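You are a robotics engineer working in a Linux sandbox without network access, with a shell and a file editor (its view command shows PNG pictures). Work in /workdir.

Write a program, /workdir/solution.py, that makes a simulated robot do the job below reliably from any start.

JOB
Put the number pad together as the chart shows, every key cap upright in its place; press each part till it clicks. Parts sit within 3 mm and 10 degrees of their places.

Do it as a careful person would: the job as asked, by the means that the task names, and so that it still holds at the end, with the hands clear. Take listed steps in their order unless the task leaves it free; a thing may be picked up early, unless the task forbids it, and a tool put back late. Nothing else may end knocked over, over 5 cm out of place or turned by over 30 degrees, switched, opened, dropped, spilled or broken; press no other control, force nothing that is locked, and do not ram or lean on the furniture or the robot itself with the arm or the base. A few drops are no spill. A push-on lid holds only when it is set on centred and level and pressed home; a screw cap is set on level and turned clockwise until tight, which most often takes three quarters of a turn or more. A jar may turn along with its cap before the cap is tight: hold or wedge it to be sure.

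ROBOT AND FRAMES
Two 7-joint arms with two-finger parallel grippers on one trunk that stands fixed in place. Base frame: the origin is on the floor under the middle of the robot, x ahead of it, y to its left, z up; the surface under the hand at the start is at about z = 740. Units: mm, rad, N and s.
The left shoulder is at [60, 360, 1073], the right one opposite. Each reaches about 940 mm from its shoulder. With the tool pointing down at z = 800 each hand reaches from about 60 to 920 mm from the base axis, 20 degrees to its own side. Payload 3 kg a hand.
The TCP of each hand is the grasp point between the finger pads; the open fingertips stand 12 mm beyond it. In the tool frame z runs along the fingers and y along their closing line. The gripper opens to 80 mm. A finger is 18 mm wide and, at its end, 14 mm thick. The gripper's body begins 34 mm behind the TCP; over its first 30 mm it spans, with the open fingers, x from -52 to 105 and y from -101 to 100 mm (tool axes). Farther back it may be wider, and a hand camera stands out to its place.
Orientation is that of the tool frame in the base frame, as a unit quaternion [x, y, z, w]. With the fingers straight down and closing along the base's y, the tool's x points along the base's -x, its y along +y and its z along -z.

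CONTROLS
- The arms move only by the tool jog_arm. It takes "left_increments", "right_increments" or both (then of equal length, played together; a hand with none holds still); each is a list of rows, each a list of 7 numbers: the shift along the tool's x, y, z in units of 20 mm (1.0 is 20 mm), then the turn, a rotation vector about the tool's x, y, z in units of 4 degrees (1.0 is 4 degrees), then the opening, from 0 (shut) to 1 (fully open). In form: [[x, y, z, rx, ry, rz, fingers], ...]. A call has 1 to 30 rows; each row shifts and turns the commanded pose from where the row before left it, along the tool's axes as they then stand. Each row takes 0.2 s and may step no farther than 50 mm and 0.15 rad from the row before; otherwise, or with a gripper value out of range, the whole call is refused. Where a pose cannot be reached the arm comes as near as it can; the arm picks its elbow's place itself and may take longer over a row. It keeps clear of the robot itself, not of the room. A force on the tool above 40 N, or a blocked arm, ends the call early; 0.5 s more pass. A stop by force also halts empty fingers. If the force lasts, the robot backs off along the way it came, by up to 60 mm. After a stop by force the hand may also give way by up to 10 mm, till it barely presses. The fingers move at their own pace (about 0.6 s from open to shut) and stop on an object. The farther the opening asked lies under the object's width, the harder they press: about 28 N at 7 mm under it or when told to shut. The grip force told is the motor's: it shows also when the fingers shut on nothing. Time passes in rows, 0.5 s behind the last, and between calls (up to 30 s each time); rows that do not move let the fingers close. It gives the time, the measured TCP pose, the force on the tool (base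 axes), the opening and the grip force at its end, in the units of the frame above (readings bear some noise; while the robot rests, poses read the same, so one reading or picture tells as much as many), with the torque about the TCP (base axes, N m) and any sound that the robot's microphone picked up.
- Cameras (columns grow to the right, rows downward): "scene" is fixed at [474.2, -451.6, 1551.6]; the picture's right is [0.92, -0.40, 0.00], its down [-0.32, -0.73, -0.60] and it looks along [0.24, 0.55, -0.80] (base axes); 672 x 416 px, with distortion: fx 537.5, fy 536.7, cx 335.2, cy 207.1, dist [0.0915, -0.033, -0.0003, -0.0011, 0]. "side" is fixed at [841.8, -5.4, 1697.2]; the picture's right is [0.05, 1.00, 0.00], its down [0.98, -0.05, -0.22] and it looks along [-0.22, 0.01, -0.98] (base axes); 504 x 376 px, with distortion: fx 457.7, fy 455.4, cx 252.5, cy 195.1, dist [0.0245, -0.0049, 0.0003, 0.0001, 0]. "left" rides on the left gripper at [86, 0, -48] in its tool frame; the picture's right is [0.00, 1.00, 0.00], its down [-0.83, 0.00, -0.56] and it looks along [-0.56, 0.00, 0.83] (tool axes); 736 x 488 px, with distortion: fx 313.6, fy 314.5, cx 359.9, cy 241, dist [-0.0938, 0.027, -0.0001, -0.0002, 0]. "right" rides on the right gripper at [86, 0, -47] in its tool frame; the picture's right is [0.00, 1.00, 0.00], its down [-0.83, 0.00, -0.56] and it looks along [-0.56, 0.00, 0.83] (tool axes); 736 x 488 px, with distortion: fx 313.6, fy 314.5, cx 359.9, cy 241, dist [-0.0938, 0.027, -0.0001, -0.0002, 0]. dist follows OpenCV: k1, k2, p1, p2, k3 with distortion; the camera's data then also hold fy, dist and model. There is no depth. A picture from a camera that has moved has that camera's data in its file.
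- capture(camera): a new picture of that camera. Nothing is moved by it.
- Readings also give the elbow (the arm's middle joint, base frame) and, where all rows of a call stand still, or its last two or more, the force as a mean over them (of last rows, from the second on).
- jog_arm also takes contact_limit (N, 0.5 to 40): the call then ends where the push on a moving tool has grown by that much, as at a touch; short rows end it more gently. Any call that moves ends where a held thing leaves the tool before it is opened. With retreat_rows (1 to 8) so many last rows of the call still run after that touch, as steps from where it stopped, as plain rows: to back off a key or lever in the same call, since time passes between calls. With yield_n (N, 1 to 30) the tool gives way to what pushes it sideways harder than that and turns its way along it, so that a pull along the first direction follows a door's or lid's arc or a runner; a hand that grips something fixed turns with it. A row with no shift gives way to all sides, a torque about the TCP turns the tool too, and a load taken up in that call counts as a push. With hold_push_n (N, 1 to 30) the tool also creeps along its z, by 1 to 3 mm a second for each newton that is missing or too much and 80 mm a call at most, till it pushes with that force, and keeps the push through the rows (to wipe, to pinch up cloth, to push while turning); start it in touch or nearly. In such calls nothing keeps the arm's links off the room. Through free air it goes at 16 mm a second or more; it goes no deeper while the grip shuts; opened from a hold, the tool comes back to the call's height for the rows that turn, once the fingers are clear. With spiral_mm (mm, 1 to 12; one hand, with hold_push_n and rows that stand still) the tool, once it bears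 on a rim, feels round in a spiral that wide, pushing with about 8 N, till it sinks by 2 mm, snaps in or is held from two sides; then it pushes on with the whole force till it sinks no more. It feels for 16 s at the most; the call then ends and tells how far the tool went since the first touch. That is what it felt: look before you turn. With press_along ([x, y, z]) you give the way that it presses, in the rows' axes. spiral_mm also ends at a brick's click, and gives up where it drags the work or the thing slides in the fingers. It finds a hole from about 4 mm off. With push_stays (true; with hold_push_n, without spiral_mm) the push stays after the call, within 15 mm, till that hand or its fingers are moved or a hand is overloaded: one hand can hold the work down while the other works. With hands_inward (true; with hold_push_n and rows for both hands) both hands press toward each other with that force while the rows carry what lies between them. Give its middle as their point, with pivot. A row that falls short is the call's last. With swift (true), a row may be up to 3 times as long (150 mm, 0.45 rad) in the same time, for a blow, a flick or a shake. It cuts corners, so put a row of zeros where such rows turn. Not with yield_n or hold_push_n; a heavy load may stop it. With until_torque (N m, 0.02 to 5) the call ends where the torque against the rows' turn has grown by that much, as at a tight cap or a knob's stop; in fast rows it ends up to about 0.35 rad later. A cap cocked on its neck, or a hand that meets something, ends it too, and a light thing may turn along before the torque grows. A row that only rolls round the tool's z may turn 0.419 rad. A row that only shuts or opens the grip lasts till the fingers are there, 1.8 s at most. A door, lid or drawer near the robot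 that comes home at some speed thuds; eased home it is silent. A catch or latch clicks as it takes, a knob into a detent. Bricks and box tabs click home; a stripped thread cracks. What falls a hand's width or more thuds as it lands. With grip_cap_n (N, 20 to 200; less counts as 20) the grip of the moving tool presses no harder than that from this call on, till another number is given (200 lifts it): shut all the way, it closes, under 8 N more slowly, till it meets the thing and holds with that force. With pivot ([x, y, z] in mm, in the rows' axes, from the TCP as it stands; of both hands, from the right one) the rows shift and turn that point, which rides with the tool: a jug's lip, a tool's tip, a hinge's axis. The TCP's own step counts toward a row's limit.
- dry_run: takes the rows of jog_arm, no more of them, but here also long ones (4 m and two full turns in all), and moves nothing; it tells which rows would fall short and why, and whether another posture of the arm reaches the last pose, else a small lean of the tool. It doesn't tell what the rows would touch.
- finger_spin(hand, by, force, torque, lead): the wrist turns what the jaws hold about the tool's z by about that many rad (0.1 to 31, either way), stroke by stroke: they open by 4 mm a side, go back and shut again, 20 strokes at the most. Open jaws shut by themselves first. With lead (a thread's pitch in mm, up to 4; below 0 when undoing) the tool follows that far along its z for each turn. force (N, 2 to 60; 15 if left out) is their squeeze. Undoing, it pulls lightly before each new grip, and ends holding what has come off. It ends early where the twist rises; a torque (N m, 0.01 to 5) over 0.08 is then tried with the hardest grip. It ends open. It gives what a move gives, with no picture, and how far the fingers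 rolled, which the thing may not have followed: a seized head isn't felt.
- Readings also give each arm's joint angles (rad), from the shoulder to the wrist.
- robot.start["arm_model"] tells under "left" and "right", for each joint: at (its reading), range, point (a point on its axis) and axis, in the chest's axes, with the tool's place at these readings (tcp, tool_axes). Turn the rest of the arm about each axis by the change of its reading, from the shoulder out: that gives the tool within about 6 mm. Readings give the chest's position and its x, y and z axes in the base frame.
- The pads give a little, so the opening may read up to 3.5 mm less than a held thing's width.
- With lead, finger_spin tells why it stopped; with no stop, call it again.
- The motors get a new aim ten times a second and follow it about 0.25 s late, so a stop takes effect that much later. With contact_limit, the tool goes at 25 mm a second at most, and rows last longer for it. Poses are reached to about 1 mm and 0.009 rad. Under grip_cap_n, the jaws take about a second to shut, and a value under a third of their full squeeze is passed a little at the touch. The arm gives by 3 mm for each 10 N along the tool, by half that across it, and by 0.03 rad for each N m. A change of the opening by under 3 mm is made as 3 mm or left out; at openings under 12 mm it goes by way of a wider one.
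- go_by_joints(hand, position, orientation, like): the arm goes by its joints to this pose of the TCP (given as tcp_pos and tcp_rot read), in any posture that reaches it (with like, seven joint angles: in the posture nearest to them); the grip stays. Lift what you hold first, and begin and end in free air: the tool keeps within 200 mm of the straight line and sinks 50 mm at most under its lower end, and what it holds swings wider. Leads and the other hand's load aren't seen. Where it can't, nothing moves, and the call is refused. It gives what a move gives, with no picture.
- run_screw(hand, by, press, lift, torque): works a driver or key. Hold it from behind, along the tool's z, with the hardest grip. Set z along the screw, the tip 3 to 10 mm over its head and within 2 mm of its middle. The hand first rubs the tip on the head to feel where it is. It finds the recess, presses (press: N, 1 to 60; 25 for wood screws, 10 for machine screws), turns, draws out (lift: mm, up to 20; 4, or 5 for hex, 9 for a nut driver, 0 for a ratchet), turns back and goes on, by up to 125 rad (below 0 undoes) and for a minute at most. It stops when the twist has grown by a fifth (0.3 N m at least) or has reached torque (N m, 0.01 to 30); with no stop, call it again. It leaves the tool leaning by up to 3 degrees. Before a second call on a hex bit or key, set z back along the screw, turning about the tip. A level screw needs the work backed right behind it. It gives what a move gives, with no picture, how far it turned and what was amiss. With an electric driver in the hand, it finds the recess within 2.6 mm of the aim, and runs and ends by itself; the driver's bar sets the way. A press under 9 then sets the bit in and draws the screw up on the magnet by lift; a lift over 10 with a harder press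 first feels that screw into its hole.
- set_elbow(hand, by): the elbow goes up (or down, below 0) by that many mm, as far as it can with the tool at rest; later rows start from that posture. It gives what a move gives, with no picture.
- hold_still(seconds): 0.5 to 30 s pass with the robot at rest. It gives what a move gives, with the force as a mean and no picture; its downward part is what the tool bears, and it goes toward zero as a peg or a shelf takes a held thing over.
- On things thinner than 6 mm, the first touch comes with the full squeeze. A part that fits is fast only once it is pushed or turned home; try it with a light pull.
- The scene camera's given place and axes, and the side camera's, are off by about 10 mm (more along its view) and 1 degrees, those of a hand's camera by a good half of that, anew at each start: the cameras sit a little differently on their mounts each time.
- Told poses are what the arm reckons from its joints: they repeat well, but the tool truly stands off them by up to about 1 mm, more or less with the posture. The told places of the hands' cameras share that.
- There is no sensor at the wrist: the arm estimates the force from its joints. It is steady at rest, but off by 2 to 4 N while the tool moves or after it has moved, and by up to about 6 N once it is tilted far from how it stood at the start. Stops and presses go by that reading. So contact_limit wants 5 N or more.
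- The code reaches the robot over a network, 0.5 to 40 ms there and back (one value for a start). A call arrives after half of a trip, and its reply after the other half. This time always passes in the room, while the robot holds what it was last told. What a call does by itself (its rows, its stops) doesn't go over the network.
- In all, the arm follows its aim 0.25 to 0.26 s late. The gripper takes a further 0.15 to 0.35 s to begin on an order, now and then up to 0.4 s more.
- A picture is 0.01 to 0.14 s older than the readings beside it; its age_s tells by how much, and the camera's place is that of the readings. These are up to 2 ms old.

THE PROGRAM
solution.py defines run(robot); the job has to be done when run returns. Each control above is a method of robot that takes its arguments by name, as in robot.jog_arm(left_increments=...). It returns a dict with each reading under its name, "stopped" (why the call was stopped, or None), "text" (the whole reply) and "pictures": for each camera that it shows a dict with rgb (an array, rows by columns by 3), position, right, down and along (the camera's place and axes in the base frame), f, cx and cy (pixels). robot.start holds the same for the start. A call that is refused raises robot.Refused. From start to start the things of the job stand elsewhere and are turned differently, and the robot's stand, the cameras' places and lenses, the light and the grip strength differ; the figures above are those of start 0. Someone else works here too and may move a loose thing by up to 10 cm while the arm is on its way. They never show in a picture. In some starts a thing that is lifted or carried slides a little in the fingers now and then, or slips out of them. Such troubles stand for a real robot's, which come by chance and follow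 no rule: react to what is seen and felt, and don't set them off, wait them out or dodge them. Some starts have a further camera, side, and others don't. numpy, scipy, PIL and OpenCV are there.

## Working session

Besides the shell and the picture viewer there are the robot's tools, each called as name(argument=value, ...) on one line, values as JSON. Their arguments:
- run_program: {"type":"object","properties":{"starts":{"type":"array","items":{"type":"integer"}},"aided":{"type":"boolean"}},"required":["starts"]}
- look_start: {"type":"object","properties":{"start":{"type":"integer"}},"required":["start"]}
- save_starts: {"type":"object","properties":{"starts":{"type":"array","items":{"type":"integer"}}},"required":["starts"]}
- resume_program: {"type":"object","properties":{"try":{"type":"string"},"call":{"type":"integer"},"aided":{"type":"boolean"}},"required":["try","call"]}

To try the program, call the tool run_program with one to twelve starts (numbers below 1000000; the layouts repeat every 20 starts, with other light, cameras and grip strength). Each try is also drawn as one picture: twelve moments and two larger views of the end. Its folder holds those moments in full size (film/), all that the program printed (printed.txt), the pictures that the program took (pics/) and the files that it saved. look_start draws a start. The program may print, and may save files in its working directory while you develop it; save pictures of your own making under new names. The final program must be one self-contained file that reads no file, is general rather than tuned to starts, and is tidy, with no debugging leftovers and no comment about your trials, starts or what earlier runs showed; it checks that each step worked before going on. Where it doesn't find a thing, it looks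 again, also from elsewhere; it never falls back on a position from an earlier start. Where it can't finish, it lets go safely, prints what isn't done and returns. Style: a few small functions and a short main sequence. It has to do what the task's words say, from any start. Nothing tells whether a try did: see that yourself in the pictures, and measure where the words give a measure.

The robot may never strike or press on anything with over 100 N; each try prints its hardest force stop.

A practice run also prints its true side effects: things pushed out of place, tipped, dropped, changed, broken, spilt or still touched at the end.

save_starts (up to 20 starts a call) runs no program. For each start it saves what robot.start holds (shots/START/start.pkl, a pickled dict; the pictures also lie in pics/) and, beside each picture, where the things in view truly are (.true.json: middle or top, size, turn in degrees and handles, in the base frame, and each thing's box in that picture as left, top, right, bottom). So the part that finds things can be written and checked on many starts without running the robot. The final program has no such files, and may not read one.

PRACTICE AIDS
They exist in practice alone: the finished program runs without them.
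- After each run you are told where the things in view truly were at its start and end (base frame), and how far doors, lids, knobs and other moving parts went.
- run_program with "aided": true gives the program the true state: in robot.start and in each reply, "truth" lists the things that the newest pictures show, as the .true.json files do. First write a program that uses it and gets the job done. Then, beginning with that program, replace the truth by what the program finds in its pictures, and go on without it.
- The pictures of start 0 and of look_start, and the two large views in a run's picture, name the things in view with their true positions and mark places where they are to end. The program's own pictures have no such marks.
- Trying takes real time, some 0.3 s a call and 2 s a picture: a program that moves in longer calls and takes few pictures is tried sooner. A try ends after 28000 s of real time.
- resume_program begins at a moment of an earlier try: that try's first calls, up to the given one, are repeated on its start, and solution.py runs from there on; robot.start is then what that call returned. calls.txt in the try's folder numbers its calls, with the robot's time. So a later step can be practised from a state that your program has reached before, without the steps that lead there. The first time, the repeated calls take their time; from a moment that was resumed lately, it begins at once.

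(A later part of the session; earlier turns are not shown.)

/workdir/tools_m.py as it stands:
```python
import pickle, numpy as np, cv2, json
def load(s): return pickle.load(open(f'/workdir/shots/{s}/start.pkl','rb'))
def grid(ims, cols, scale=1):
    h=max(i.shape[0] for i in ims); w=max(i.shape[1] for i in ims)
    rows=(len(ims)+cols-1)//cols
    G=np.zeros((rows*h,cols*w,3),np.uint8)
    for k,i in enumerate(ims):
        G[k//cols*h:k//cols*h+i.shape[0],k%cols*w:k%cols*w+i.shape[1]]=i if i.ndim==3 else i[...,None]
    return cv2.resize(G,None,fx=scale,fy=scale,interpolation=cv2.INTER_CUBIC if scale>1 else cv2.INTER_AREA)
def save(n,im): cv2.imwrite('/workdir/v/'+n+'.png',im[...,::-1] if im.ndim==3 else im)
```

```bash
cd /workdir; ls -la src dev; wc -l src/*.py; cat src/a_geometry.py
```

```text
dev:
total 68
drwxr-xr-x 2 agent agent 4096 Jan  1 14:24 .
drwxr-xr-x 9 agent agent 4096 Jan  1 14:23 ..
-rw-r--r-- 1 agent agent 3182 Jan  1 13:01 ba.py
-rw-r--r-- 1 agent agent 1850 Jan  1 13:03 ba2.py
-rw-r--r-- 1 agent agent 2599 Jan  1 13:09 base0.py
-rw-r--r-- 1 agent agent 2721 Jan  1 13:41 base1.py
-rw-r--r-- 1 agent agent  665 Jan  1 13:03 cal2_left.pkl
-rw-r--r-- 1 agent agent  665 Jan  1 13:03 cal2_right.pkl
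-rw-r--r-- 1 agent agent  665 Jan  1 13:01 cal_left.pkl
-rw-r--r-- 1 agent agent  665 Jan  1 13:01 cal_right.pkl
-rw-r--r-- 1 agent agent 1355 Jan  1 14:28 lib.py
-rw-r--r-- 1 agent agent  358 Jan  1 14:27 m0_left.pkl
-rw-r--r-- 1 agent agent  358 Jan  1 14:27 m0_right.pkl
-rw-r--r-- 1 agent agent 1051 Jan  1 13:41 t1.py
-rw-r--r-- 1 agent agent 1029 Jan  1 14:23 t2.py
-rw-r--r-- 1 agent agent 1199 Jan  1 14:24 t3.py
-rw-r--r-- 1 agent agent 2787 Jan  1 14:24 t4.py

src:
total 48
drwxr-xr-x 2 agent agent  4096 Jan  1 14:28 .
drwxr-xr-x 9 agent agent  4096 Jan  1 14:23 ..
-rw-r--r-- 1 agent agent 11020 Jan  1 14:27 a_geometry.py
-rw-r--r-- 1 agent agent 11260 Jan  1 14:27 b_vision.py
-rw-r--r-- 1 agent agent  6158 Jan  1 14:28 c_arm.py
-rw-r--r-- 1 agent agent  3819 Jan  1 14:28 d_setup.py
-rw-r--r-- 1 agent agent  1085 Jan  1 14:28 y_dev.py
  245 src/a_geometry.py
  251 src/b_vision.py
  132 src/c_arm.py
   80 src/d_setup.py
   20 src/y_dev.py
  728 total
"""Puts a number pad together: cell, cell cover, then the key caps as the chart shows them."""
from dataclasses import dataclass
from itertools import product

import cv2
import numpy as np
from scipy import ndimage
from scipy.optimize import least_squares, linear_sum_assignment
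from scipy.spatial.transform import Rotation

# Sizes of the pad and its parts in mm. Heights count from the mat. The pad's frame lies under the
# middle of the key field, with x toward the cell bay and y to the left.
PITCH = 19.05
STEM_Z = 23.1                       # where the red of a stem appears to be
STEM_TOP = 24.2
CAP_SEAT_Z = 22.2                   # underside of a cap that is home
CAP_HEIGHT = 10.0
BAY_X = 66.6
PAD_OUTLINE = (-66.0, 88.0, 54.0)   # near end, far end and half width, with the corner brackets

# The key places as (row, column) of their stems, with the rows and columns that the cap spans.
SEATS = {(r, c): (1, 1) for r in range(4) for c in range(3)}
SEATS.update({(0, 3): (1, 1), (1.5, 3): (2, 1), (3.5, 3): (2, 1), (4, 0.5): (1, 2), (4, 2): (1, 1)})

# The hand, in the tool's frame.
TIP = 12.1
FINGER_WIDTH = 18.0
FINGER_THICK = 14.0
CAMERA_AT = np.array([86.0, 0.0, -47.5])
CAMERA_AXES = np.array([[0.0, -0.829, -0.559], [1.0, 0.0, 0.0], [0.0, -0.559, 0.829]])
DOWN = np.diag([-1.0, 1.0, -1.0])
UP = np.array([0.0, 0.0, 1.0])


# ---------------------------------------------------------------- geometry

def turn(axis, degrees):
    return Rotation.from_euler(axis, degrees, degrees=True).as_matrix()


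def frame(position=(0, 0, 0), rotation=np.eye(3)):
    pose = np.eye(4)
    pose[:3, :3], pose[:3, 3] = rotation, position
    return pose


def level(position, yaw=0.0):
    return frame(position, turn("z", yaw))


def shifted(pose, shift):
    return frame(pose[:3, 3] + shift, pose[:3, :3])


def nudged(pose, step):
    """The pose moved by a shift and a rotation vector, both in its own axes."""
    return pose @ frame(step[:3], Rotation.from_rotvec(step[3:]).as_matrix())


def carry(pose, points):
    return np.asarray(points, float) @ pose[:3, :3].T + pose[:3, 3]


def yaw_of(pose):
    return np.degrees(np.arctan2(pose[1, 0], pose[0, 0]))


def apart(a, b):
    """Level distance between two poses."""
    return float(np.linalg.norm(a[:2, 3] - b[:2, 3]))


def stem_point(seat, z=STEM_Z):
    return np.array([(2 - seat[0]) * PITCH, (1.5 - seat[1]) * PITCH, z])


def rectangle(length, width, z):
    return np.array([[1, 1, 0], [-1, 1, 0], [-1, -1, 0], [1, -1, 0]]) * [length / 2, width / 2, 0] + [0, 0, z]


class Solid:
    """A convex part, spanned by two rings of corners; its frame lies under its middle."""

    def __init__(self, first, second):
        n = len(first)
        self.corners = np.vstack([first, second])
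        self.size = np.ptp(self.corners, axis=0)
        self.middle = self.corners.mean(axis=0)
        self.round = n > 4
        faces = [[i, (i + 1) % n, n + i] for i in range(n)] + [[0, 1, 2], [n, n + 1, n + 2]]
        a, b, c = (self.corners[k] for k in np.transpose(faces))
        normals = np.cross(b - a, c - a)
        normals *= np.sign(np.sum(normals * (a - self.middle), axis=1))[:, None]
        self.normals = normals / np.linalg.norm(normals, axis=1)[:, None]
        self.offsets = np.sum(self.normals * a, axis=1)
        self.edges = [edge for i in range(n) for edge in (
            (i, (i + 1) % n, i, n), (n + i, n + (i + 1) % n, i, n + 1), (i, n + i, i, (i - 1) % n))]

    def edge_points(self, eye, creases):
        """Points along the edges that show from the eye, and the edges' directions there."""
        facing = self.normals @ eye > self.offsets
        points, directions = [], []
        for i, j, one, other in self.edges:
            if facing[one] != facing[other] or (creases and facing[one] and not self.round):
                run = self.corners[j] - self.corners[i]
                length = np.linalg.norm(run)
                count = max(1, min(24, int(length / 1.2)))
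                shares = np.linspace(0.1, 0.9, count) if count > 1 else [0.5]
                points += [self.corners[i] + share * run for share in shares]
                directions += [run / length] * count
        return np.array(points), np.array(directions)


def cap_solid(span):
    length, width = (18.0 + PITCH * (n - 1) for n in span)
    return Solid(rectangle(length, width, 0), rectangle(length - 3, width - 3, CAP_HEIGHT))


def cell_solid():
    angles = np.linspace(0, 2 * np.pi, 20, endpoint=False)
    ring = np.c_[7 * np.sin(angles), np.zeros(20), 7 + 7 * np.cos(angles)]
    return Solid(ring - [0, 23.3, 0], ring + [0, 25, 0])


CAPS = {span: cap_solid(span) for span in set(SEATS.values())}
CELL = cell_solid()                 # its red end lies toward -y
COVER = Solid(rectangle(27, 87.5, 0), rectangle(27, 87.5, 10.5))


# ---------------------------------------------------------------- pictures

class View:
    """A picture with its camera. A hand's camera is placed from the tool and corrected by the mount."""

    def __init__(self, picture, mount=np.zeros(6), tool=None, gap=None):
        self.rgb = np.asarray(picture["rgb"], np.float32)[..., :3]
        self.focal = np.array([picture["f"], picture.get("fy", picture["f"])])
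        self.centre = np.array([picture["cx"], picture["cy"]])
        self.dist = np.array(picture.get("dist", [0.0] * 5), float)
        u, _, v = np.linalg.svd(np.transpose([picture["right"], picture["down"], picture["along"]]))
        position = picture["position"] if tool is None else tool[:3, 3] + u @ v @ CAMERA_AXES.T @ CAMERA_AT
        self.told = frame(position, u @ v)
        self.pose = nudged(self.told, mount)
        self.tool = tool
        self.clear = np.ones(self.rgb.shape[:2], np.uint8)
        if tool is not None:
            self.hide_fingers(gap)

    def hide_fingers(self, gap):
        for side in (-1, 1):
            pad = [(x, side * (gap / 2 + y), z) for x in (-10, 10) for y in (0.5, 15.5) for z in (-9, 13)]
            stalk = [(x, side * (gap / 2 + y), z) for x in (-11, 11)
                     for y, z in ((6, -5), (17, -5), (6, -40), (32, -40))]
            for corners in (pad, stalk):
                self.clear[self.mask(carry(self.tool, corners))] = 0

    def project(self, points, pose=None):
        pose = self.pose if pose is None else pose
        local = (np.asarray(points, float) - pose[:3, 3]) @ pose[:3, :3]
        xy = local[..., :2] / np.maximum(local[..., 2:], 1.0)
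        k1, k2, p1, p2, _ = self.dist
        r2 = np.minimum(np.sum(xy ** 2, axis=-1, keepdims=True), 4.0)
        skew = 2 * xy[..., :1] * xy[..., 1:] * [p1, p2] + (r2 + 2 * xy ** 2) * [p2, p1]
        return (xy * (1 + k1 * r2 + k2 * r2 ** 2) + skew) * self.focal + self.centre

    def straighten(self, pixels):
        """Pixels as directions (x, y, 1) in the camera's frame."""
        matrix = np.array([[self.focal[0], 0, self.centre[0]], [0, self.focal[1], self.centre[1]], [0, 0, 1]])
        xy = cv2.undistortPointsIter(np.asarray(pixels, float).reshape(-1, 1, 2), matrix, self.dist,
                                     None, None, (cv2.TERM_CRITERIA_COUNT, 20, 0)).reshape(-1, 2)
        return np.c_[xy, np.ones(len(xy))]

    def on_plane(self, pixels, z):
        rays = self.straighten(pixels) @ self.pose[:3, :3].T
        eye = self.pose[:3, 3]
        return eye + rays * ((z - eye[2]) / np.minimum(rays[:, 2], -1e-3))[:, None]

    def mask(self, points):
        """The part of the picture that a convex body with these corners covers."""
        canvas = np.zeros(self.rgb.shape[:2], np.uint8)
        hull = cv2.convexHull(np.clip(self.project(points) * 16, -1e5, 1e5).astype(np.int32))
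        return cv2.fillConvexPoly(canvas, hull, 1, shift=4).astype(bool)

    def shows(self, points):
        return sample(self.clear, self.project(points), cv2.INTER_NEAREST, cv2.BORDER_CONSTANT) > 0


def sample(image, pixels, method=cv2.INTER_LINEAR, border=cv2.BORDER_REPLICATE):
    pixels = np.asarray(pixels, np.float32)
    grid = pixels if pixels.ndim == 3 else pixels[None]
    values = cv2.remap(image, grid[..., 0], grid[..., 1], method, borderMode=border)
    return values if pixels.ndim == 3 else values[0]


def blobs(mask, least):
    """The connected patches of a mask that have at least so many pixels, largest first."""
    _, labels, stats, _ = cv2.connectedComponentsWithStats(mask.astype(np.uint8), connectivity=4)
    areas = stats[1:, cv2.CC_STAT_AREA]
    return [labels == i + 1 for i in np.argsort(-areas) if areas[i] >= least]


def pixels_of(mask):
    return np.argwhere(mask)[:, ::-1].astype(float)


def edge_offsets(view, image, points, directions, span):
    """For each edge point: its pixel, the edge's normal, and how far along it the picture's edge lies."""
    pixels = view.project(points)
    along = view.project(points + 0.5 * directions) - pixels
    normals = along[:, ::-1] * [1, -1] / (np.linalg.norm(along, axis=1)[:, None] + 1e-9)
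    steps = np.arange(-span - 1.75, span + 2, 0.5)
    profile = np.atleast_3d(sample(image, pixels[:, None] + steps[None, :, None] * normals[:, None]))
    slope = np.linalg.norm(profile[:, 3:] - profile[:, :-3], axis=2)
    steps = steps[3:] - 0.75
    peak = 2 + np.argmax((slope * np.exp(-0.5 * (steps / span) ** 2))[:, 2:-2], axis=1)
    rows = np.arange(len(points))
    before, top, after = (slope[rows, peak + k] for k in (-2, 0, 2))
    between = np.clip(0.5 * (after - before) / np.maximum(2 * top - before - after, 1e-3), -1, 1)
    return pixels, normals, steps[peak] + between, top


def fit_edges(view, image, solid, pose, free, spans=(5, 3, 2, 2), creases=False):
    """Moves a solid along its free axes (indices into a nudge) till its edges lie on the picture's.

    Returns the pose and the share of the visible edge points that the picture confirms."""
    units = np.eye(6)[list(free)] * [1, 1, 1, 0.1, 0.1, 0.1]
    share = 0.0
    for span in spans:
        local, directions = solid.edge_points(carry(np.linalg.inv(pose), view.pose[:3, 3]), creases)
        seen = view.shows(carry(pose, local))
        if seen.sum() < 12:
            return pose, 0.0
        local, directions = local[seen], directions[seen] @ pose[:3, :3].T
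        pixels, normals, offsets, strength = edge_offsets(view, image, carry(pose, local), directions, span)
        slopes = np.transpose([np.sum((view.project(carry(nudged(pose, 0.1 * unit), local)) - pixels)
                                      * normals, axis=1) * 10 for unit in units])
        trust = np.clip(strength / 10 - 0.3, 0, 1)
        misfit = offsets
        for scale in (span, span / 2, max(span / 4, 0.4), max(span / 6, 0.4)):
            weighted = slopes * (trust / (1 + (misfit / scale) ** 2))[:, None]
            step = np.linalg.solve(weighted.T @ slopes + 0.5 * np.eye(len(units)), weighted.T @ offsets)
            misfit = offsets - slopes @ step
        pose = nudged(pose, step @ units)
        share = float(np.mean((np.abs(misfit) < 0.8) & (trust > 0.2)))
    return pose, share
```

```bash
cd /workdir; cat src/b_vision.py
```

```text
# ---------------------------------------------------------------- finding the mat and the pad

def green_mask(view):
    smooth = cv2.GaussianBlur(view.rgb, (0, 0), 1.0)
    green = (smooth[..., 1] - np.maximum(smooth[..., 0], smooth[..., 2])) / (smooth[..., 1] + 10)
    sure = green > 0.1
    return green > 0.5 * np.median(green[sure]) if sure.sum() > 500 else np.zeros_like(sure)


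def off_mat(view, green):
    """How far each pixel's colour is from the mat's, whatever the shade."""
    colour = np.median(view.rgb[green], axis=0) if green.any() else np.ones(3, np.float32)
    colour /= np.linalg.norm(colour)
    return np.linalg.norm(view.rgb - (view.rgb @ colour)[..., None] * colour, axis=2)


def islands(green, least):
    """The patches that the mat surrounds."""
    patches = blobs(green, 2000)
    return blobs(ndimage.binary_fill_holes(patches[0]) & ~patches[0], least) if patches else []


def pad_guesses(views, z):
    """Where the pad may be: the largest thing on the mat in each view, then the mat's middle."""
    things, middles = [], []
    for view in views:
        green = green_mask(view)
        for island in islands(green, 300)[:1]:
            things.append(view.on_plane(pixels_of(island)[::7], z).mean(axis=0))
        if green.any():
            middles.append(np.median(view.on_plane(pixels_of(green)[::50], z), axis=0))
    return things + middles


def red_spots(view):
    """The middles of the small red patches in a picture."""
    red, green, blue = np.moveaxis(view.rgb, 2, 0)
    redness = red - np.maximum(green, blue)
    found = (redness > 16) & (green < 0.66 * red) & (green - blue < 0.22 * red) & (view.clear > 0)
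    labels, _ = ndimage.label(found)
    spots = []
    for number, box in enumerate(ndimage.find_objects(labels), 1):
        box = tuple(slice(max(0, side.start - 2), side.stop + 2) for side in box)
        patch = labels[box] == number
        if 6 <= patch.sum() <= 700:
            weight = redness[box] * ndimage.binary_dilation(patch)
            row, column = ndimage.center_of_mass(np.maximum(weight - 0.55 * weight.max(), 0))
            spots.append((column + box[1].start, row + box[0].start))
    return np.reshape(spots, (-1, 2))


def match_stems(view, z):
    """Finds the bare pad's pattern of stems anywhere in a picture: (points on the pad, pixels) or None."""
    spots = red_spots(view)
    if len(spots) < 12:
        return None
    stems = np.array([stem_point(seat) for seat in SEATS])
    pattern = stems[:, :2] @ [1, 1j]
    seen = view.on_plane(spots, z)[:, :2] @ [1, 1j]
    anchor = stem_point((1, 1))[:2] @ [1, 1j]
    best = np.zeros(len(stems), bool), None
    for a, b in product(seen, seen):
        if 0.8 < abs(a - b) / (2 * PITCH) < 1.25:
            placed = a + (pattern - anchor) * (a - b) / (2 * PITCH)
            misses = np.abs(placed[:, None] - seen)
            if (misses.min(axis=1) < 3.5).sum() > best[0].sum():
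                best = misses.min(axis=1) < 3.5, misses.argmin(axis=1)
    hit, nearest = best
    return (stems[hit], spots[nearest[hit]]) if hit.sum() >= 15 else None


def fit_mount(sightings, pad, mat_z=None):
    """The camera's mount and the pad's pose that best explain views of the stems."""
    def unpack(values):
        return values[:6], level([*values[6:8], values[8] if mat_z is None else mat_z], values[9])

    def misfit(values):
        mount, pose = unpack(values)
        errors = [view.project(carry(pose, points), nudged(view.told, mount)) - pixels
                  for view, points, pixels in sightings]
        return np.concatenate([np.ravel(np.vstack(errors)), mount / [10, 10, 10, 0.02, 0.02, 0.02]])

    result = least_squares(misfit, [*np.zeros(6), *pad[:3, 3], yaw_of(pad)], loss="soft_l1",
                           x_scale=[1, 1, 1, 0.01, 0.01, 0.01, 1, 1, 1, 1])
    return (*unpack(result.x), float(np.sqrt(np.mean(result.fun ** 2))))


def rough_pad(view, points, pixels, z):
    seen = view.on_plane(pixels, z)[:, :2] @ [1, 1j]
    rotation, origin = np.polyfit(points[:, :2] @ [1, 1j], seen, 1)
    return level([origin.real, origin.imag, z - STEM_Z], np.degrees(np.angle(rotation)))


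# ---------------------------------------------------------------- reading the chart and the caps

INK_SCALE = 4.0         # pixels per mm of a cap's print
CHART_CELL = 60         # pixels per key of the straightened chart


def key_field_corners(view):
    """The corners of the chart's key field as camera directions, from its top left, clockwise."""
    red, green, blue = np.moveaxis(cv2.GaussianBlur(view.rgb, (0, 0), 0.7), 2, 0)
    for orange in blobs((red > 90) & (blue < 0.5 * red) & (green > 0.4 * red) & (green < 0.8 * red), 300)[:4]:
        light = (red > 0.72 * np.median(red[orange])).astype(np.uint8)
        light = cv2.morphologyEx(light, cv2.MORPH_CLOSE, np.ones((5, 5), np.uint8))
        for field in blobs(light, 5 * orange.sum()):
            field = ndimage.binary_fill_holes(field)
            if field[orange].mean() < 0.9 or not 7 < field.sum() / orange.sum() < 17:
                continue
            outline = view.straighten(pixels_of(field & ~ndimage.binary_erosion(field)))
            corners = quadrilateral(outline[:, :2])
            if corners is not None and view.clear[field].all():
                rays = np.c_[corners, np.ones(4)]
                rays = rays if np.linalg.det(rays[:3]) > 0 else rays[::-1]
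                heights = rays @ view.pose[2, :3] / np.linalg.norm(rays, axis=1)
                return np.roll(rays, -np.argmax(heights + np.roll(heights, -1)), axis=0)
    return None


def quadrilateral(outline):
    """The four corners of an outline with four straight sides, or None."""
    hull = cv2.convexHull(outline.astype(np.float32))
    rough = cv2.approxPolyDP(hull, 0.03 * cv2.arcLength(hull, True), True)[:, 0]
    if len(rough) != 4:
        return None
    lines = []
    for a, b in zip(rough, np.roll(rough, -1, axis=0)):
        local = (outline - a) @ [1, 1j] / ((b - a) @ [1, 1j])
        side = outline[(np.abs(local.real - 0.5) < 0.42) & (np.abs(local.imag) < 0.04)]
        if len(side) < 20:
            return None
        dx, dy, x, y = cv2.fitLine(side.astype(np.float32), cv2.DIST_L1, 0, 1e-4, 1e-4).ravel()
        lines.append(np.cross([x, y, 1], [x + dx, y + dy, 1]))
    crossings = np.cross(lines, np.roll(lines, 1, axis=0))
    return crossings[:, :2] / crossings[:, 2:]


def ink_of(red):
    """The darkness of the print on a key's face, from 0 to 1."""
    paper = cv2.GaussianBlur(cv2.morphologyEx(red, cv2.MORPH_CLOSE, np.ones((19, 19), np.uint8)), (0, 0), 3)
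    return np.clip((1 - red / np.maximum(paper, 1) - 0.1) / 0.7, 0, 1)


def read_chart(view):
    """The print that the chart shows for each seat, upright, or None if the chart is not in view."""
    corners = key_field_corners(view)
    if corners is None:
        return None
    square = np.float32([[0, 0], [4, 0], [4, 5], [0, 5]])
    mapping = cv2.getPerspectiveTransform(square, corners[:, :2].astype(np.float32))
    prints = {}
    for (row, column), (rows, columns) in SEATS.items():
        u, v = np.meshgrid(*(middle + 0.5 + np.arange(-half, half + 1) / CHART_CELL for middle, half in (
            (column, int((columns / 2 - 0.09) * CHART_CELL)), (row, int((rows / 2 - 0.09) * CHART_CELL)))))
        rays = np.dstack([u, v, np.ones_like(u)]) @ mapping.T
        pixels = view.project(carry(view.pose, 100 * rays / rays[..., 2:]))
        prints[row, column] = ink_of(sample(view.rgb[..., 0], pixels, cv2.INTER_CUBIC))
    return prints if all(ink.max() > 0.3 for ink in prints.values()) else None


def cap_print(view, solid, pose):
    """The print on a cap's top, with the cap's +x upward."""
    half = ((solid.size[:2] / 2 - 2.3) * INK_SCALE).astype(int)
    x, y = np.meshgrid(*(np.arange(h, -h - 1, -1) / INK_SCALE for h in half), indexing="ij")
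    pixels = view.project(carry(pose, np.dstack([x, y, np.full_like(x, CAP_HEIGHT)])))
    return ink_of(sample(view.rgb[..., 0], pixels, cv2.INTER_CUBIC))


# ---------------------------------------------------------------- finding loose parts

@dataclass
class Sighting:
    solid: Solid
    pose: np.ndarray
    share: float
    sharpness: float
    ink: np.ndarray = None


def outline_of(view, solid, pose):
    return cv2.convexHull(view.project(carry(pose, solid.corners)).astype(np.float32))


def lay_over(view, solid, patch, poses):
    """Shifts each pose level so that its outline is centred on the patch; the best and its overlap."""
    hull = cv2.convexHull(pixels_of(patch).astype(np.float32))
    middle = pixels_of(patch).mean(axis=0)
    best = None, 0.0
    for pose in poses:
        z = carry(pose, solid.middle)[2]
        aim = view.on_plane([middle], z)[0]
        pose = shifted(pose, aim - carry(pose, solid.middle))
        moments = cv2.moments(outline_of(view, solid, pose))
        if moments["m00"] < 1:
            continue
        pose = shifted(pose, aim - view.on_plane([[moments["m10"] / moments["m00"],
                                                   moments["m01"] / moments["m00"]]], z)[0])
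        outline = outline_of(view, solid, pose)
        both = cv2.intersectConvexConvex(hull, outline)[0]
        overlap = both / (cv2.contourArea(hull) + cv2.contourArea(outline) - both)
        if overlap > best[1]:
            best = pose, overlap
    return best


def likely_solids(view, patch):
    colours = view.rgb[patch]
    red, green, blue = np.median(colours, axis=0)
    if red > 1.08 * blue and red > 70:
        return [CAPS[1, 1], CAPS[2, 1]]
    return [CELL] if np.mean(colours[:, 0] > 1.6 * colours[:, 1]) > 0.08 else [COVER]


def point_red_end(view, pose):
    """The cell's pose, turned round if its red end lies toward +y."""
    ends = sample(view.rgb, view.project(carry(pose, [[0, -19, 9], [0, 19, 9]])))
    redness = ends[:, 0] - ends[:, 2]
    return pose if redness[0] > redness[1] else pose @ level((0, 0, 0), 180)


def pad_corners(pad, height):
    near, far, half = PAD_OUTLINE
    return carry(pad, list(product((near, far), (-half, half), (0, height))))


def find_parts(view, pad):
    """The parts that stand upright and in full view on the mat."""
    green = green_mask(view)
    contrast = off_mat(view, green)
    found = []
    for patch in islands(green, 150):
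        if patch.sum() > 40000 or not view.clear[ndimage.binary_dilation(patch)].all():
            continue
        fits = [(*lay_over(view, solid, patch, [level(pad[:3, 3], yaw) for yaw in range(0, 180, 10)]), solid)
                for solid in likely_solids(view, patch)]
        pose, overlap, solid = max(fits, key=lambda fit: fit[1])
        if overlap < 0.6:
            continue
        image = view.rgb if solid in (CELL, COVER) else contrast
        pose, share = fit_edges(view, image, solid, pose, (0, 1, 5), spans=(7, 4, 2, 2))
        if share > 0.6:
            ray = view.pose[:3, 3] - pose[:3, 3]
            sighting = Sighting(solid, pose, share, view.focal[0] * ray[2] / (ray @ ray))
            if solid is CELL:
                sighting.pose = point_red_end(view, pose)
            elif solid is not COVER:
                sighting.ink = cap_print(view, solid, pose)
            found.append(sighting)
    return found
```

```bash
cd /workdir; cat src/c_arm.py src/d_setup.py src/y_dev.py; cat dev/lib.py; tail -n 80 solution.py
```

```text
# ---------------------------------------------------------------- the arms

REACH = 712.0           # of the wrist's middle from the shoulder
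TABLE_Z = 740.0
GRIP_N = 20


class Trouble(Exception):
    """A step did not work as it should."""


def hand_rotation(yaw=0.0, pitch=0.0, roll=0.0):
    """Fingers down, the camera toward the robot at yaw 0; pitch leans them away from the camera."""
    return turn("z", yaw) @ turn("y", -pitch) @ turn("x", roll) @ DOWN


def lowest(rotation, opening):
    """How far the fingertips reach below the TCP."""
    half = opening / 2 + FINGER_THICK
    return -carry(frame(rotation=rotation), rectangle(FINGER_WIDTH, 2 * half, TIP))[:, 2].min()


class Arm:
    def __init__(self, robot, side):
        self.robot, self.side = robot, side
        self.sign = 1 if side == "left" else -1
        self.shoulder = np.array([60.0, 360.0 * self.sign, 1073.0])
        self.reading = robot.start
        self.aim, self.opening = self.pose, min(self.gap, 80.0)
        self.mount = np.zeros(6)
        self.pad = None             # the pad's pose as this arm's camera and joints tell it
        self.clicks = 0

    @property
    def pose(self):
        return frame(self.reading[self.side + "_tcp_pos"],
                     Rotation.from_quat(self.reading[self.side + "_tcp_rot"]).as_matrix())

    @property
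    def gap(self):
        return self.reading[self.side + "_finger_gap"]

    @property
    def push(self):
        return self.reading[self.side + "_force"][2]

    def split(self, pose):
        """A hand's rotation as its yaw, counted within the wrist's range, and the lean that is left."""
        rotation = pose[:3, :3] @ DOWN
        yaw = self.sign * ((self.sign * yaw_of(rotation) + 235) % 360 - 235)
        return np.array([yaw, *Rotation.from_matrix(turn("z", -yaw) @ rotation).as_rotvec(degrees=True)])

    def reaches(self, pose):
        axis = pose[:3, 2]
        wrist = pose[:3, 3] - 207 * axis - self.shoulder
        across = np.linalg.norm(wrist - (wrist @ axis) * axis)
        twist = self.sign * (self.split(pose)[0] - np.degrees(np.arctan2(wrist[1], wrist[0])))
        return np.hypot(wrist @ axis, across - 88) <= REACH and -185 < twist < 105

    def rows(self, start, goal, step):
        first, last = self.split(start), self.split(goal)
        shift = goal[:3, 3] - start[:3, 3]
        count = int(np.ceil(max(1, np.linalg.norm(shift) / step, np.linalg.norm(last - first) / 7)))
        rows, before = [], start
        for share in np.arange(1, count + 1) / count:
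            yaw, *lean = first + share * (last - first)
            after = frame(start[:3, 3] + share * shift,
                          turn("z", yaw) @ Rotation.from_rotvec(lean, degrees=True).as_matrix() @ DOWN)
            change = np.linalg.inv(before) @ after
            rows.append([*change[:3, 3] / 20, *Rotation.from_matrix(change[:3, :3]).as_rotvec(degrees=True) / 4])
            before = after
        return rows

    def move(self, goal=None, opening=None, step=35.0, rest=0, free=True, **options):
        """Moves straight to the goal; gives the reason of a stop, or None.

        In free air the way is reckoned from the measured pose, which takes up the arm's lag; in
        touch it is reckoned from the pose last asked for."""
        self.opening = self.opening if opening is None else opening
        rows = [] if goal is None else self.rows(self.pose if free else self.aim, goal, step)
        rows = [[float(value) for value in (*row, self.opening / 80)] for row in rows + [[0] * 6] * rest]
        self.aim = self.aim if goal is None else goal
        for first in range(0, len(rows), 30):
            self.reading = self.robot.jog_arm(**{self.side + "_increments": rows[first:first + 30]},
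                                              grip_cap_n=GRIP_N, **options)
            self.clicks += any("snap" in line or "click" in line
                               for line in self.reading["text"].splitlines() if line.startswith("heard"))
            note(self, goal)  # dev
            if self.reading["stopped"]:
                self.aim = self.pose
                return self.reading["stopped"]
        return None

    def go(self, goal, opening=None, step=35.0, rest=0):
        """Moves through free air and checks the arrival."""
        for _ in range(2):
            self.move(goal, opening, step, rest)
            if np.linalg.norm(self.pose[:3, 3] - goal[:3, 3]) < 4:
                return
        raise Trouble(f"the {self.side} hand did not get to {np.round(goal[:3, 3])}")

    def travel(self, goal, clear_z, opening=None, rest=0):
        """Goes to the goal with the fingertips above clear_z on the way."""
        opening = self.opening if opening is None else opening
        least = clear_z + max(lowest(pose[:3, :3], max(opening, self.gap)) for pose in (self.pose, goal))
        if self.pose[2, 3] < least - 3:
            self.move(shifted(self.aim, (least - self.aim[2, 3]) * UP), free=False)
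        if goal[2, 3] < least - 3:
            self.go(shifted(goal, (least - goal[2, 3]) * UP), opening)
        self.go(goal, opening, rest=rest)

    def look(self):
        picture = self.robot.capture(camera=self.side)["pictures"][self.side]
        view = View(picture, self.mount, self.pose, self.gap)
        keep(self, picture, view)  # dev
        return view

    def viewpoint(self, target, distance, yaw=0.0, pitch=0.0):
        """A pose from which the camera sees the target clear of the fingers, leaning as the reach needs."""
        for extra, roll in sorted(product(range(0, 41, 4), range(-24, 25, 4)), key=lambda lean: np.hypot(*lean)):
            rotation = hand_rotation(yaw, pitch + extra, roll)
            pose = frame(target - rotation @ (CAMERA_AT + distance * np.array([-0.42, 0, 0.907])), rotation)
            if self.reaches(pose):
                return pose
        raise Trouble(f"the {self.side} camera cannot get over {np.round(target)}")

    def park(self):
        home = frame([500, 340 * self.sign, 980], DOWN)
        if np.linalg.norm(self.pose[:3, 3] - home[:3, 3]) > 10:
            self.travel(home, TABLE_Z + 70)


# ---------------------------------------------------------------- getting to know the workplace

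def over_pad(arm):
    """The height above which the fingertips clear everything on the pad."""
    return (TABLE_Z + 25 if arm.pad is None else arm.pad[2, 3]) + 46


def look_at(arm, target, distance, yaw=0.0, pitch=0.0, opening=80):
    goal = arm.viewpoint(np.asarray(target, float), distance, yaw, pitch)
    rise = over_pad(arm) + lowest(goal[:3, :3], opening) - goal[2, 3]
    arm.travel(shifted(goal, max(rise, 0) * UP), over_pad(arm), opening, rest=1)
    return arm.look()


def find_pad(arm, guesses):
    """Looks at each guess, then around them, till the pad's stems show."""
    z = TABLE_Z + 10 + STEM_Z
    around = [np.mean(guesses, axis=0) + [dx, dy, 0] for dx, dy in product((0, -120, 120), (0, 180, -180))]
    for guess in [*guesses, *around]:
        try:
            view = look_at(arm, [*guess[:2], z], 190)
        except Trouble:
            continue
        stems = match_stems(view, z)
        if stems:
            return view, *stems
    raise Trouble("the pad was not found")


def feel_mat(arm, view):
    """The mat's height, felt with the shut fingers on a bare spot beside the pad."""
    green = green_mask(view).astype(np.uint8)
    ring = np.array([(x, y, 0) for x, y in product(range(-24, 25, 4), repeat=2)])
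    spots = [carry(arm.pad, [x, y * arm.sign, 0]) for y, x in product(range(80, 200, 10), range(-70, 110, 10))]
    bare = [spot for spot in spots if arm.reaches(frame(spot + 40 * UP, DOWN))
            and sample(green, view.project(spot + ring), cv2.INTER_NEAREST, cv2.BORDER_CONSTANT).all()]
    for spot in bare[:4]:
        arm.travel(frame(spot + (TIP + 14) * UP, DOWN), over_pad(arm), opening=0)
        arm.move(frame(spot + (TIP - 8) * UP, DOWN), step=2, contact_limit=7)
        z, touched = arm.pose[2, 3] - TIP, arm.reading["stopped"]
        arm.move(shifted(arm.aim, 20 * UP), free=False)
        if touched and abs(z - spot[2]) < 6:
            return z
    raise Trouble("the mat could not be felt")


def calibrate(arm, guesses):
    """Learns where the hand's camera truly sits and where the pad is, from several views of the stems."""
    sightings = [find_pad(arm, guesses)]
    z = TABLE_Z + 10 + STEM_Z
    arm.pad = rough_pad(*sightings[0], z)
    for yaw, pitch, distance in ((0, 0, 145), (35, 0, 160), (0, 28, 175), (-45, 0, 155), (-90, 0, 150),
                                 (-90, 25, 175)):
        view = look_at(arm, carry(arm.pad, [0, 0, STEM_Z]), distance, arm.sign * yaw, pitch)
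        stems = match_stems(view, z)
        if stems:
            sightings.append((view, *stems))
    if len(sightings) < 5:
        raise Trouble(f"the {arm.side} camera saw the stems too seldom")
    arm.mount, arm.pad, misfit = fit_mount(sightings, arm.pad)
    say("free fit", arm.side, arm.mount[:3], np.degrees(arm.mount[3:]), arm.pad[:3, 3], misfit)  # dev
    mat_z = feel_mat(arm, look_at(arm, carry(arm.pad, [0, 110 * arm.sign, 0]), 230))
    arm.mount, arm.pad, misfit = fit_mount(sightings, arm.pad, mat_z)
    say("felt fit", arm.side, arm.mount[:3], np.degrees(arm.mount[3:]), arm.pad[:3, 3], yaw_of(arm.pad), misfit)  # dev
    if misfit > 1.5:
        raise Trouble(f"the {arm.side} camera's views of the stems do not agree")


def find_chart(arm):
    """Looks along the far side of the pad for the chart and reads it; None if this arm does not see it."""
    for side, ahead, height in product((120, 0, 240), (90, 40), (200, 240)):
        goal = frame(carry(arm.pad, [ahead, side * arm.sign, height]), hand_rotation(yaw_of(arm.pad), 28))
        if arm.reaches(goal):
            arm.travel(goal, over_pad(arm), 80, rest=1)
            prints = read_chart(arm.look())
            if prints:
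                return prints
    return None


# ---------------------------------------------------------------- development only
import pickle
LOG = []
np.set_printoptions(suppress=True, precision=2, linewidth=200)
TAG = ['']
def say(*a): print(*a)
def note(arm, goal):
    r = arm.reading
    extra = [l for l in r['text'].split('\n') if l.startswith('heard')]
    err = '' if goal is None else np.round(arm.pose[:3, 3] - goal[:3, 3], 1)
    print('   .', arm.side[0], r[arm.side + '_tcp_pos'], np.round(arm.split(arm.pose)[:3]), 'err', err, 'F', r[arm.side + '_force'], 'gap', arm.gap,
          r[arm.side + '_finger_force'], 't', r['time_s'], (r['stopped'] or '')[:90], *extra)
def keep(arm, picture, view):
    small = {k: v for k, v in picture.items() if k != 'rgb'}
    LOG.append(dict(side=arm.side, picture=small, png=cv2.imencode('.png', picture['rgb'])[1], tool=view.tool, gap=arm.gap,
                    mount=arm.mount.copy(), pad=None if arm.pad is None else arm.pad.copy(), t=arm.reading['time_s'], tag=TAG[0]))
    print('   # picture', len(LOG) - 1, TAG[0])
def dump(): pickle.dump(LOG, open('log.pkl', 'wb'))
import sys, glob, pickle, time
sys.path.insert(0,'/workdir')
from tools_m import load, grid, save
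for _f in sorted(glob.glob('/workdir/src/[a-x]_*.py')): exec(compile(open(_f).read(),_f,'exec'))
np.set_printoptions(suppress=True,precision=2,linewidth=200)
def tool_of(r,side): return frame(r[side+'_tcp_pos'],Rotation.from_quat(r[side+'_tcp_rot']).as_matrix())
def old_view(e,mount=np.zeros(6)):
    s=e['side']; return View(e['cap']['pictures'][s],mount,tool_of(e['arm'],s),e['arm'][s+'_finger_gap'])
def show(view,items=(),k=1,gamma=0.8):
    im=(255*(view.rgb/255)**gamma).astype(np.uint8); im[view.clear==0]=im[view.clear==0]//2+np.uint8([0,0,100])
    im=cv2.resize(im,None,fx=k,fy=k,interpolation=cv2.INTER_CUBIC)
    for solid,pose in items:
        pts,_=solid.edge_points(carry(np.linalg.inv(pose),view.pose[:3,3]),True)
        for u in view.project(carry(pose,pts)):
            x,y=np.round((u+.5)*k-.5).astype(int)
            if 0<=x<im.shape[1] and 0<=y<im.shape[0]: cv2.circle(im,(int(x),int(y)),k//3,(255,0,255),-1)
    return im
def say(*a): print(*a)
def run_log(n,start=None):
    d=glob.glob(f'/workdir/runs/{n:03d}_start*')[0]; return pickle.load(open(d+'/log.pkl','rb'))
def view_of(e,mount=None):
    p=dict(e['picture']); p['rgb']=cv2.imdecode(e['png'],1); return View(p,e['mount'] if mount is None else mount,e['tool'],e['gap'])
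        arm.move(frame(spot + (TIP - 8) * UP, DOWN), step=2, contact_limit=7)
        z, touched = arm.pose[2, 3] - TIP, arm.reading["stopped"]
        arm.move(shifted(arm.aim, 20 * UP), free=False)
        if touched and abs(z - spot[2]) < 6:
            return z
    raise Trouble("the mat could not be felt")


def calibrate(arm, guesses):
    """Learns where the hand's camera truly sits and where the pad is, from several views of the stems."""
    sightings = [find_pad(arm, guesses)]
    z = TABLE_Z + 10 + STEM_Z
    arm.pad = rough_pad(*sightings[0], z)
    for yaw, pitch, distance in ((0, 0, 145), (35, 0, 160), (0, 28, 175), (-45, 0, 155), (-90, 0, 150),
                                 (-90, 25, 175)):
        view = look_at(arm, carry(arm.pad, [0, 0, STEM_Z]), distance, arm.sign * yaw, pitch)
        stems = match_stems(view, z)
        if stems:
            sightings.append((view, *stems))
    if len(sightings) < 5:
        raise Trouble(f"the {arm.side} camera saw the stems too seldom")
    arm.mount, arm.pad, misfit = fit_mount(sightings, arm.pad)
    say("free fit", arm.side, arm.mount[:3], np.degrees(arm.mount[3:]), arm.pad[:3, 3], misfit)  # dev
    mat_z = feel_mat(arm, look_at(arm, carry(arm.pad, [0, 110 * arm.sign, 0]), 230))
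    arm.mount, arm.pad, misfit = fit_mount(sightings, arm.pad, mat_z)
    say("felt fit", arm.side, arm.mount[:3], np.degrees(arm.mount[3:]), arm.pad[:3, 3], yaw_of(arm.pad), misfit)  # dev
    if misfit > 1.5:
        raise Trouble(f"the {arm.side} camera's views of the stems do not agree")


def find_chart(arm):
    """Looks along the far side of the pad for the chart and reads it; None if this arm does not see it."""
    for side, ahead, height in product((120, 0, 240), (90, 40), (200, 240)):
        goal = frame(carry(arm.pad, [ahead, side * arm.sign, height]), hand_rotation(yaw_of(arm.pad), 28))
        if arm.reaches(goal):
            arm.travel(goal, over_pad(arm), 80, rest=1)
            prints = read_chart(arm.look())
            if prints:
                return prints
    return None


# ---------------------------------------------------------------- development only
import pickle
LOG = []
np.set_printoptions(suppress=True, precision=2, linewidth=200)
TAG = ['']
def say(*a): print(*a)
def note(arm, goal):
    r = arm.reading
    extra = [l for l in r['text'].split('\n') if l.startswith('heard')]
    err = '' if goal is None else np.round(arm.pose[:3, 3] - goal[:3, 3], 1)
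    print('   .', arm.side[0], r[arm.side + '_tcp_pos'], np.round(arm.split(arm.pose)[:3]), 'err', err, 'F', r[arm.side + '_force'], 'gap', arm.gap,
          r[arm.side + '_finger_force'], 't', r['time_s'], (r['stopped'] or '')[:90], *extra)
def keep(arm, picture, view):
    small = {k: v for k, v in picture.items() if k != 'rgb'}
    LOG.append(dict(side=arm.side, picture=small, png=cv2.imencode('.png', picture['rgb'])[1], tool=view.tool, gap=arm.gap,
                    mount=arm.mount.copy(), pad=None if arm.pad is None else arm.pad.copy(), t=arm.reading['time_s'], tag=TAG[0]))
    print('   # picture', len(LOG) - 1, TAG[0])
def dump(): pickle.dump(LOG, open('log.pkl', 'wb'))

def run(robot):
    left, right = Arm(robot, 'left'), Arm(robot, 'right')
    guesses = pad_guesses([View(p) for p in robot.start['pictures'].values()], TABLE_Z + 20)
    try:
        for arm, other in ((right, left), (left, right)):
            other.park()
            TAG[0] = 'cal'; calibrate(arm, [np.median(guesses[:3], axis=0)] + guesses)
            if arm is right:
                TAG[0] = 'chart'; print('chart', find_chart(arm) is not None)
            TAG[0] = 'survey'
            for x in (-55, 0, 60, 120):
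                v = look_at(arm, carry(arm.pad, [x, 165 * arm.sign, 5]), 140)
                print([(f.pose[:2, 3].round(1).tolist(), round(f.sharpness, 1)) for f in find_parts(v, arm.pad)])
        p = frame(carry(left.pad, [0, 0, 80]), DOWN)
        for k in range(3):
            left.go(shifted(p, [20 * (k - 1), 30, 10])); left.go(p)
            for i in range(5): left.move(shifted(p, [0, 0, -2 * i * (k == 1)]), rest=k == 2)
    finally:
        dump()
```

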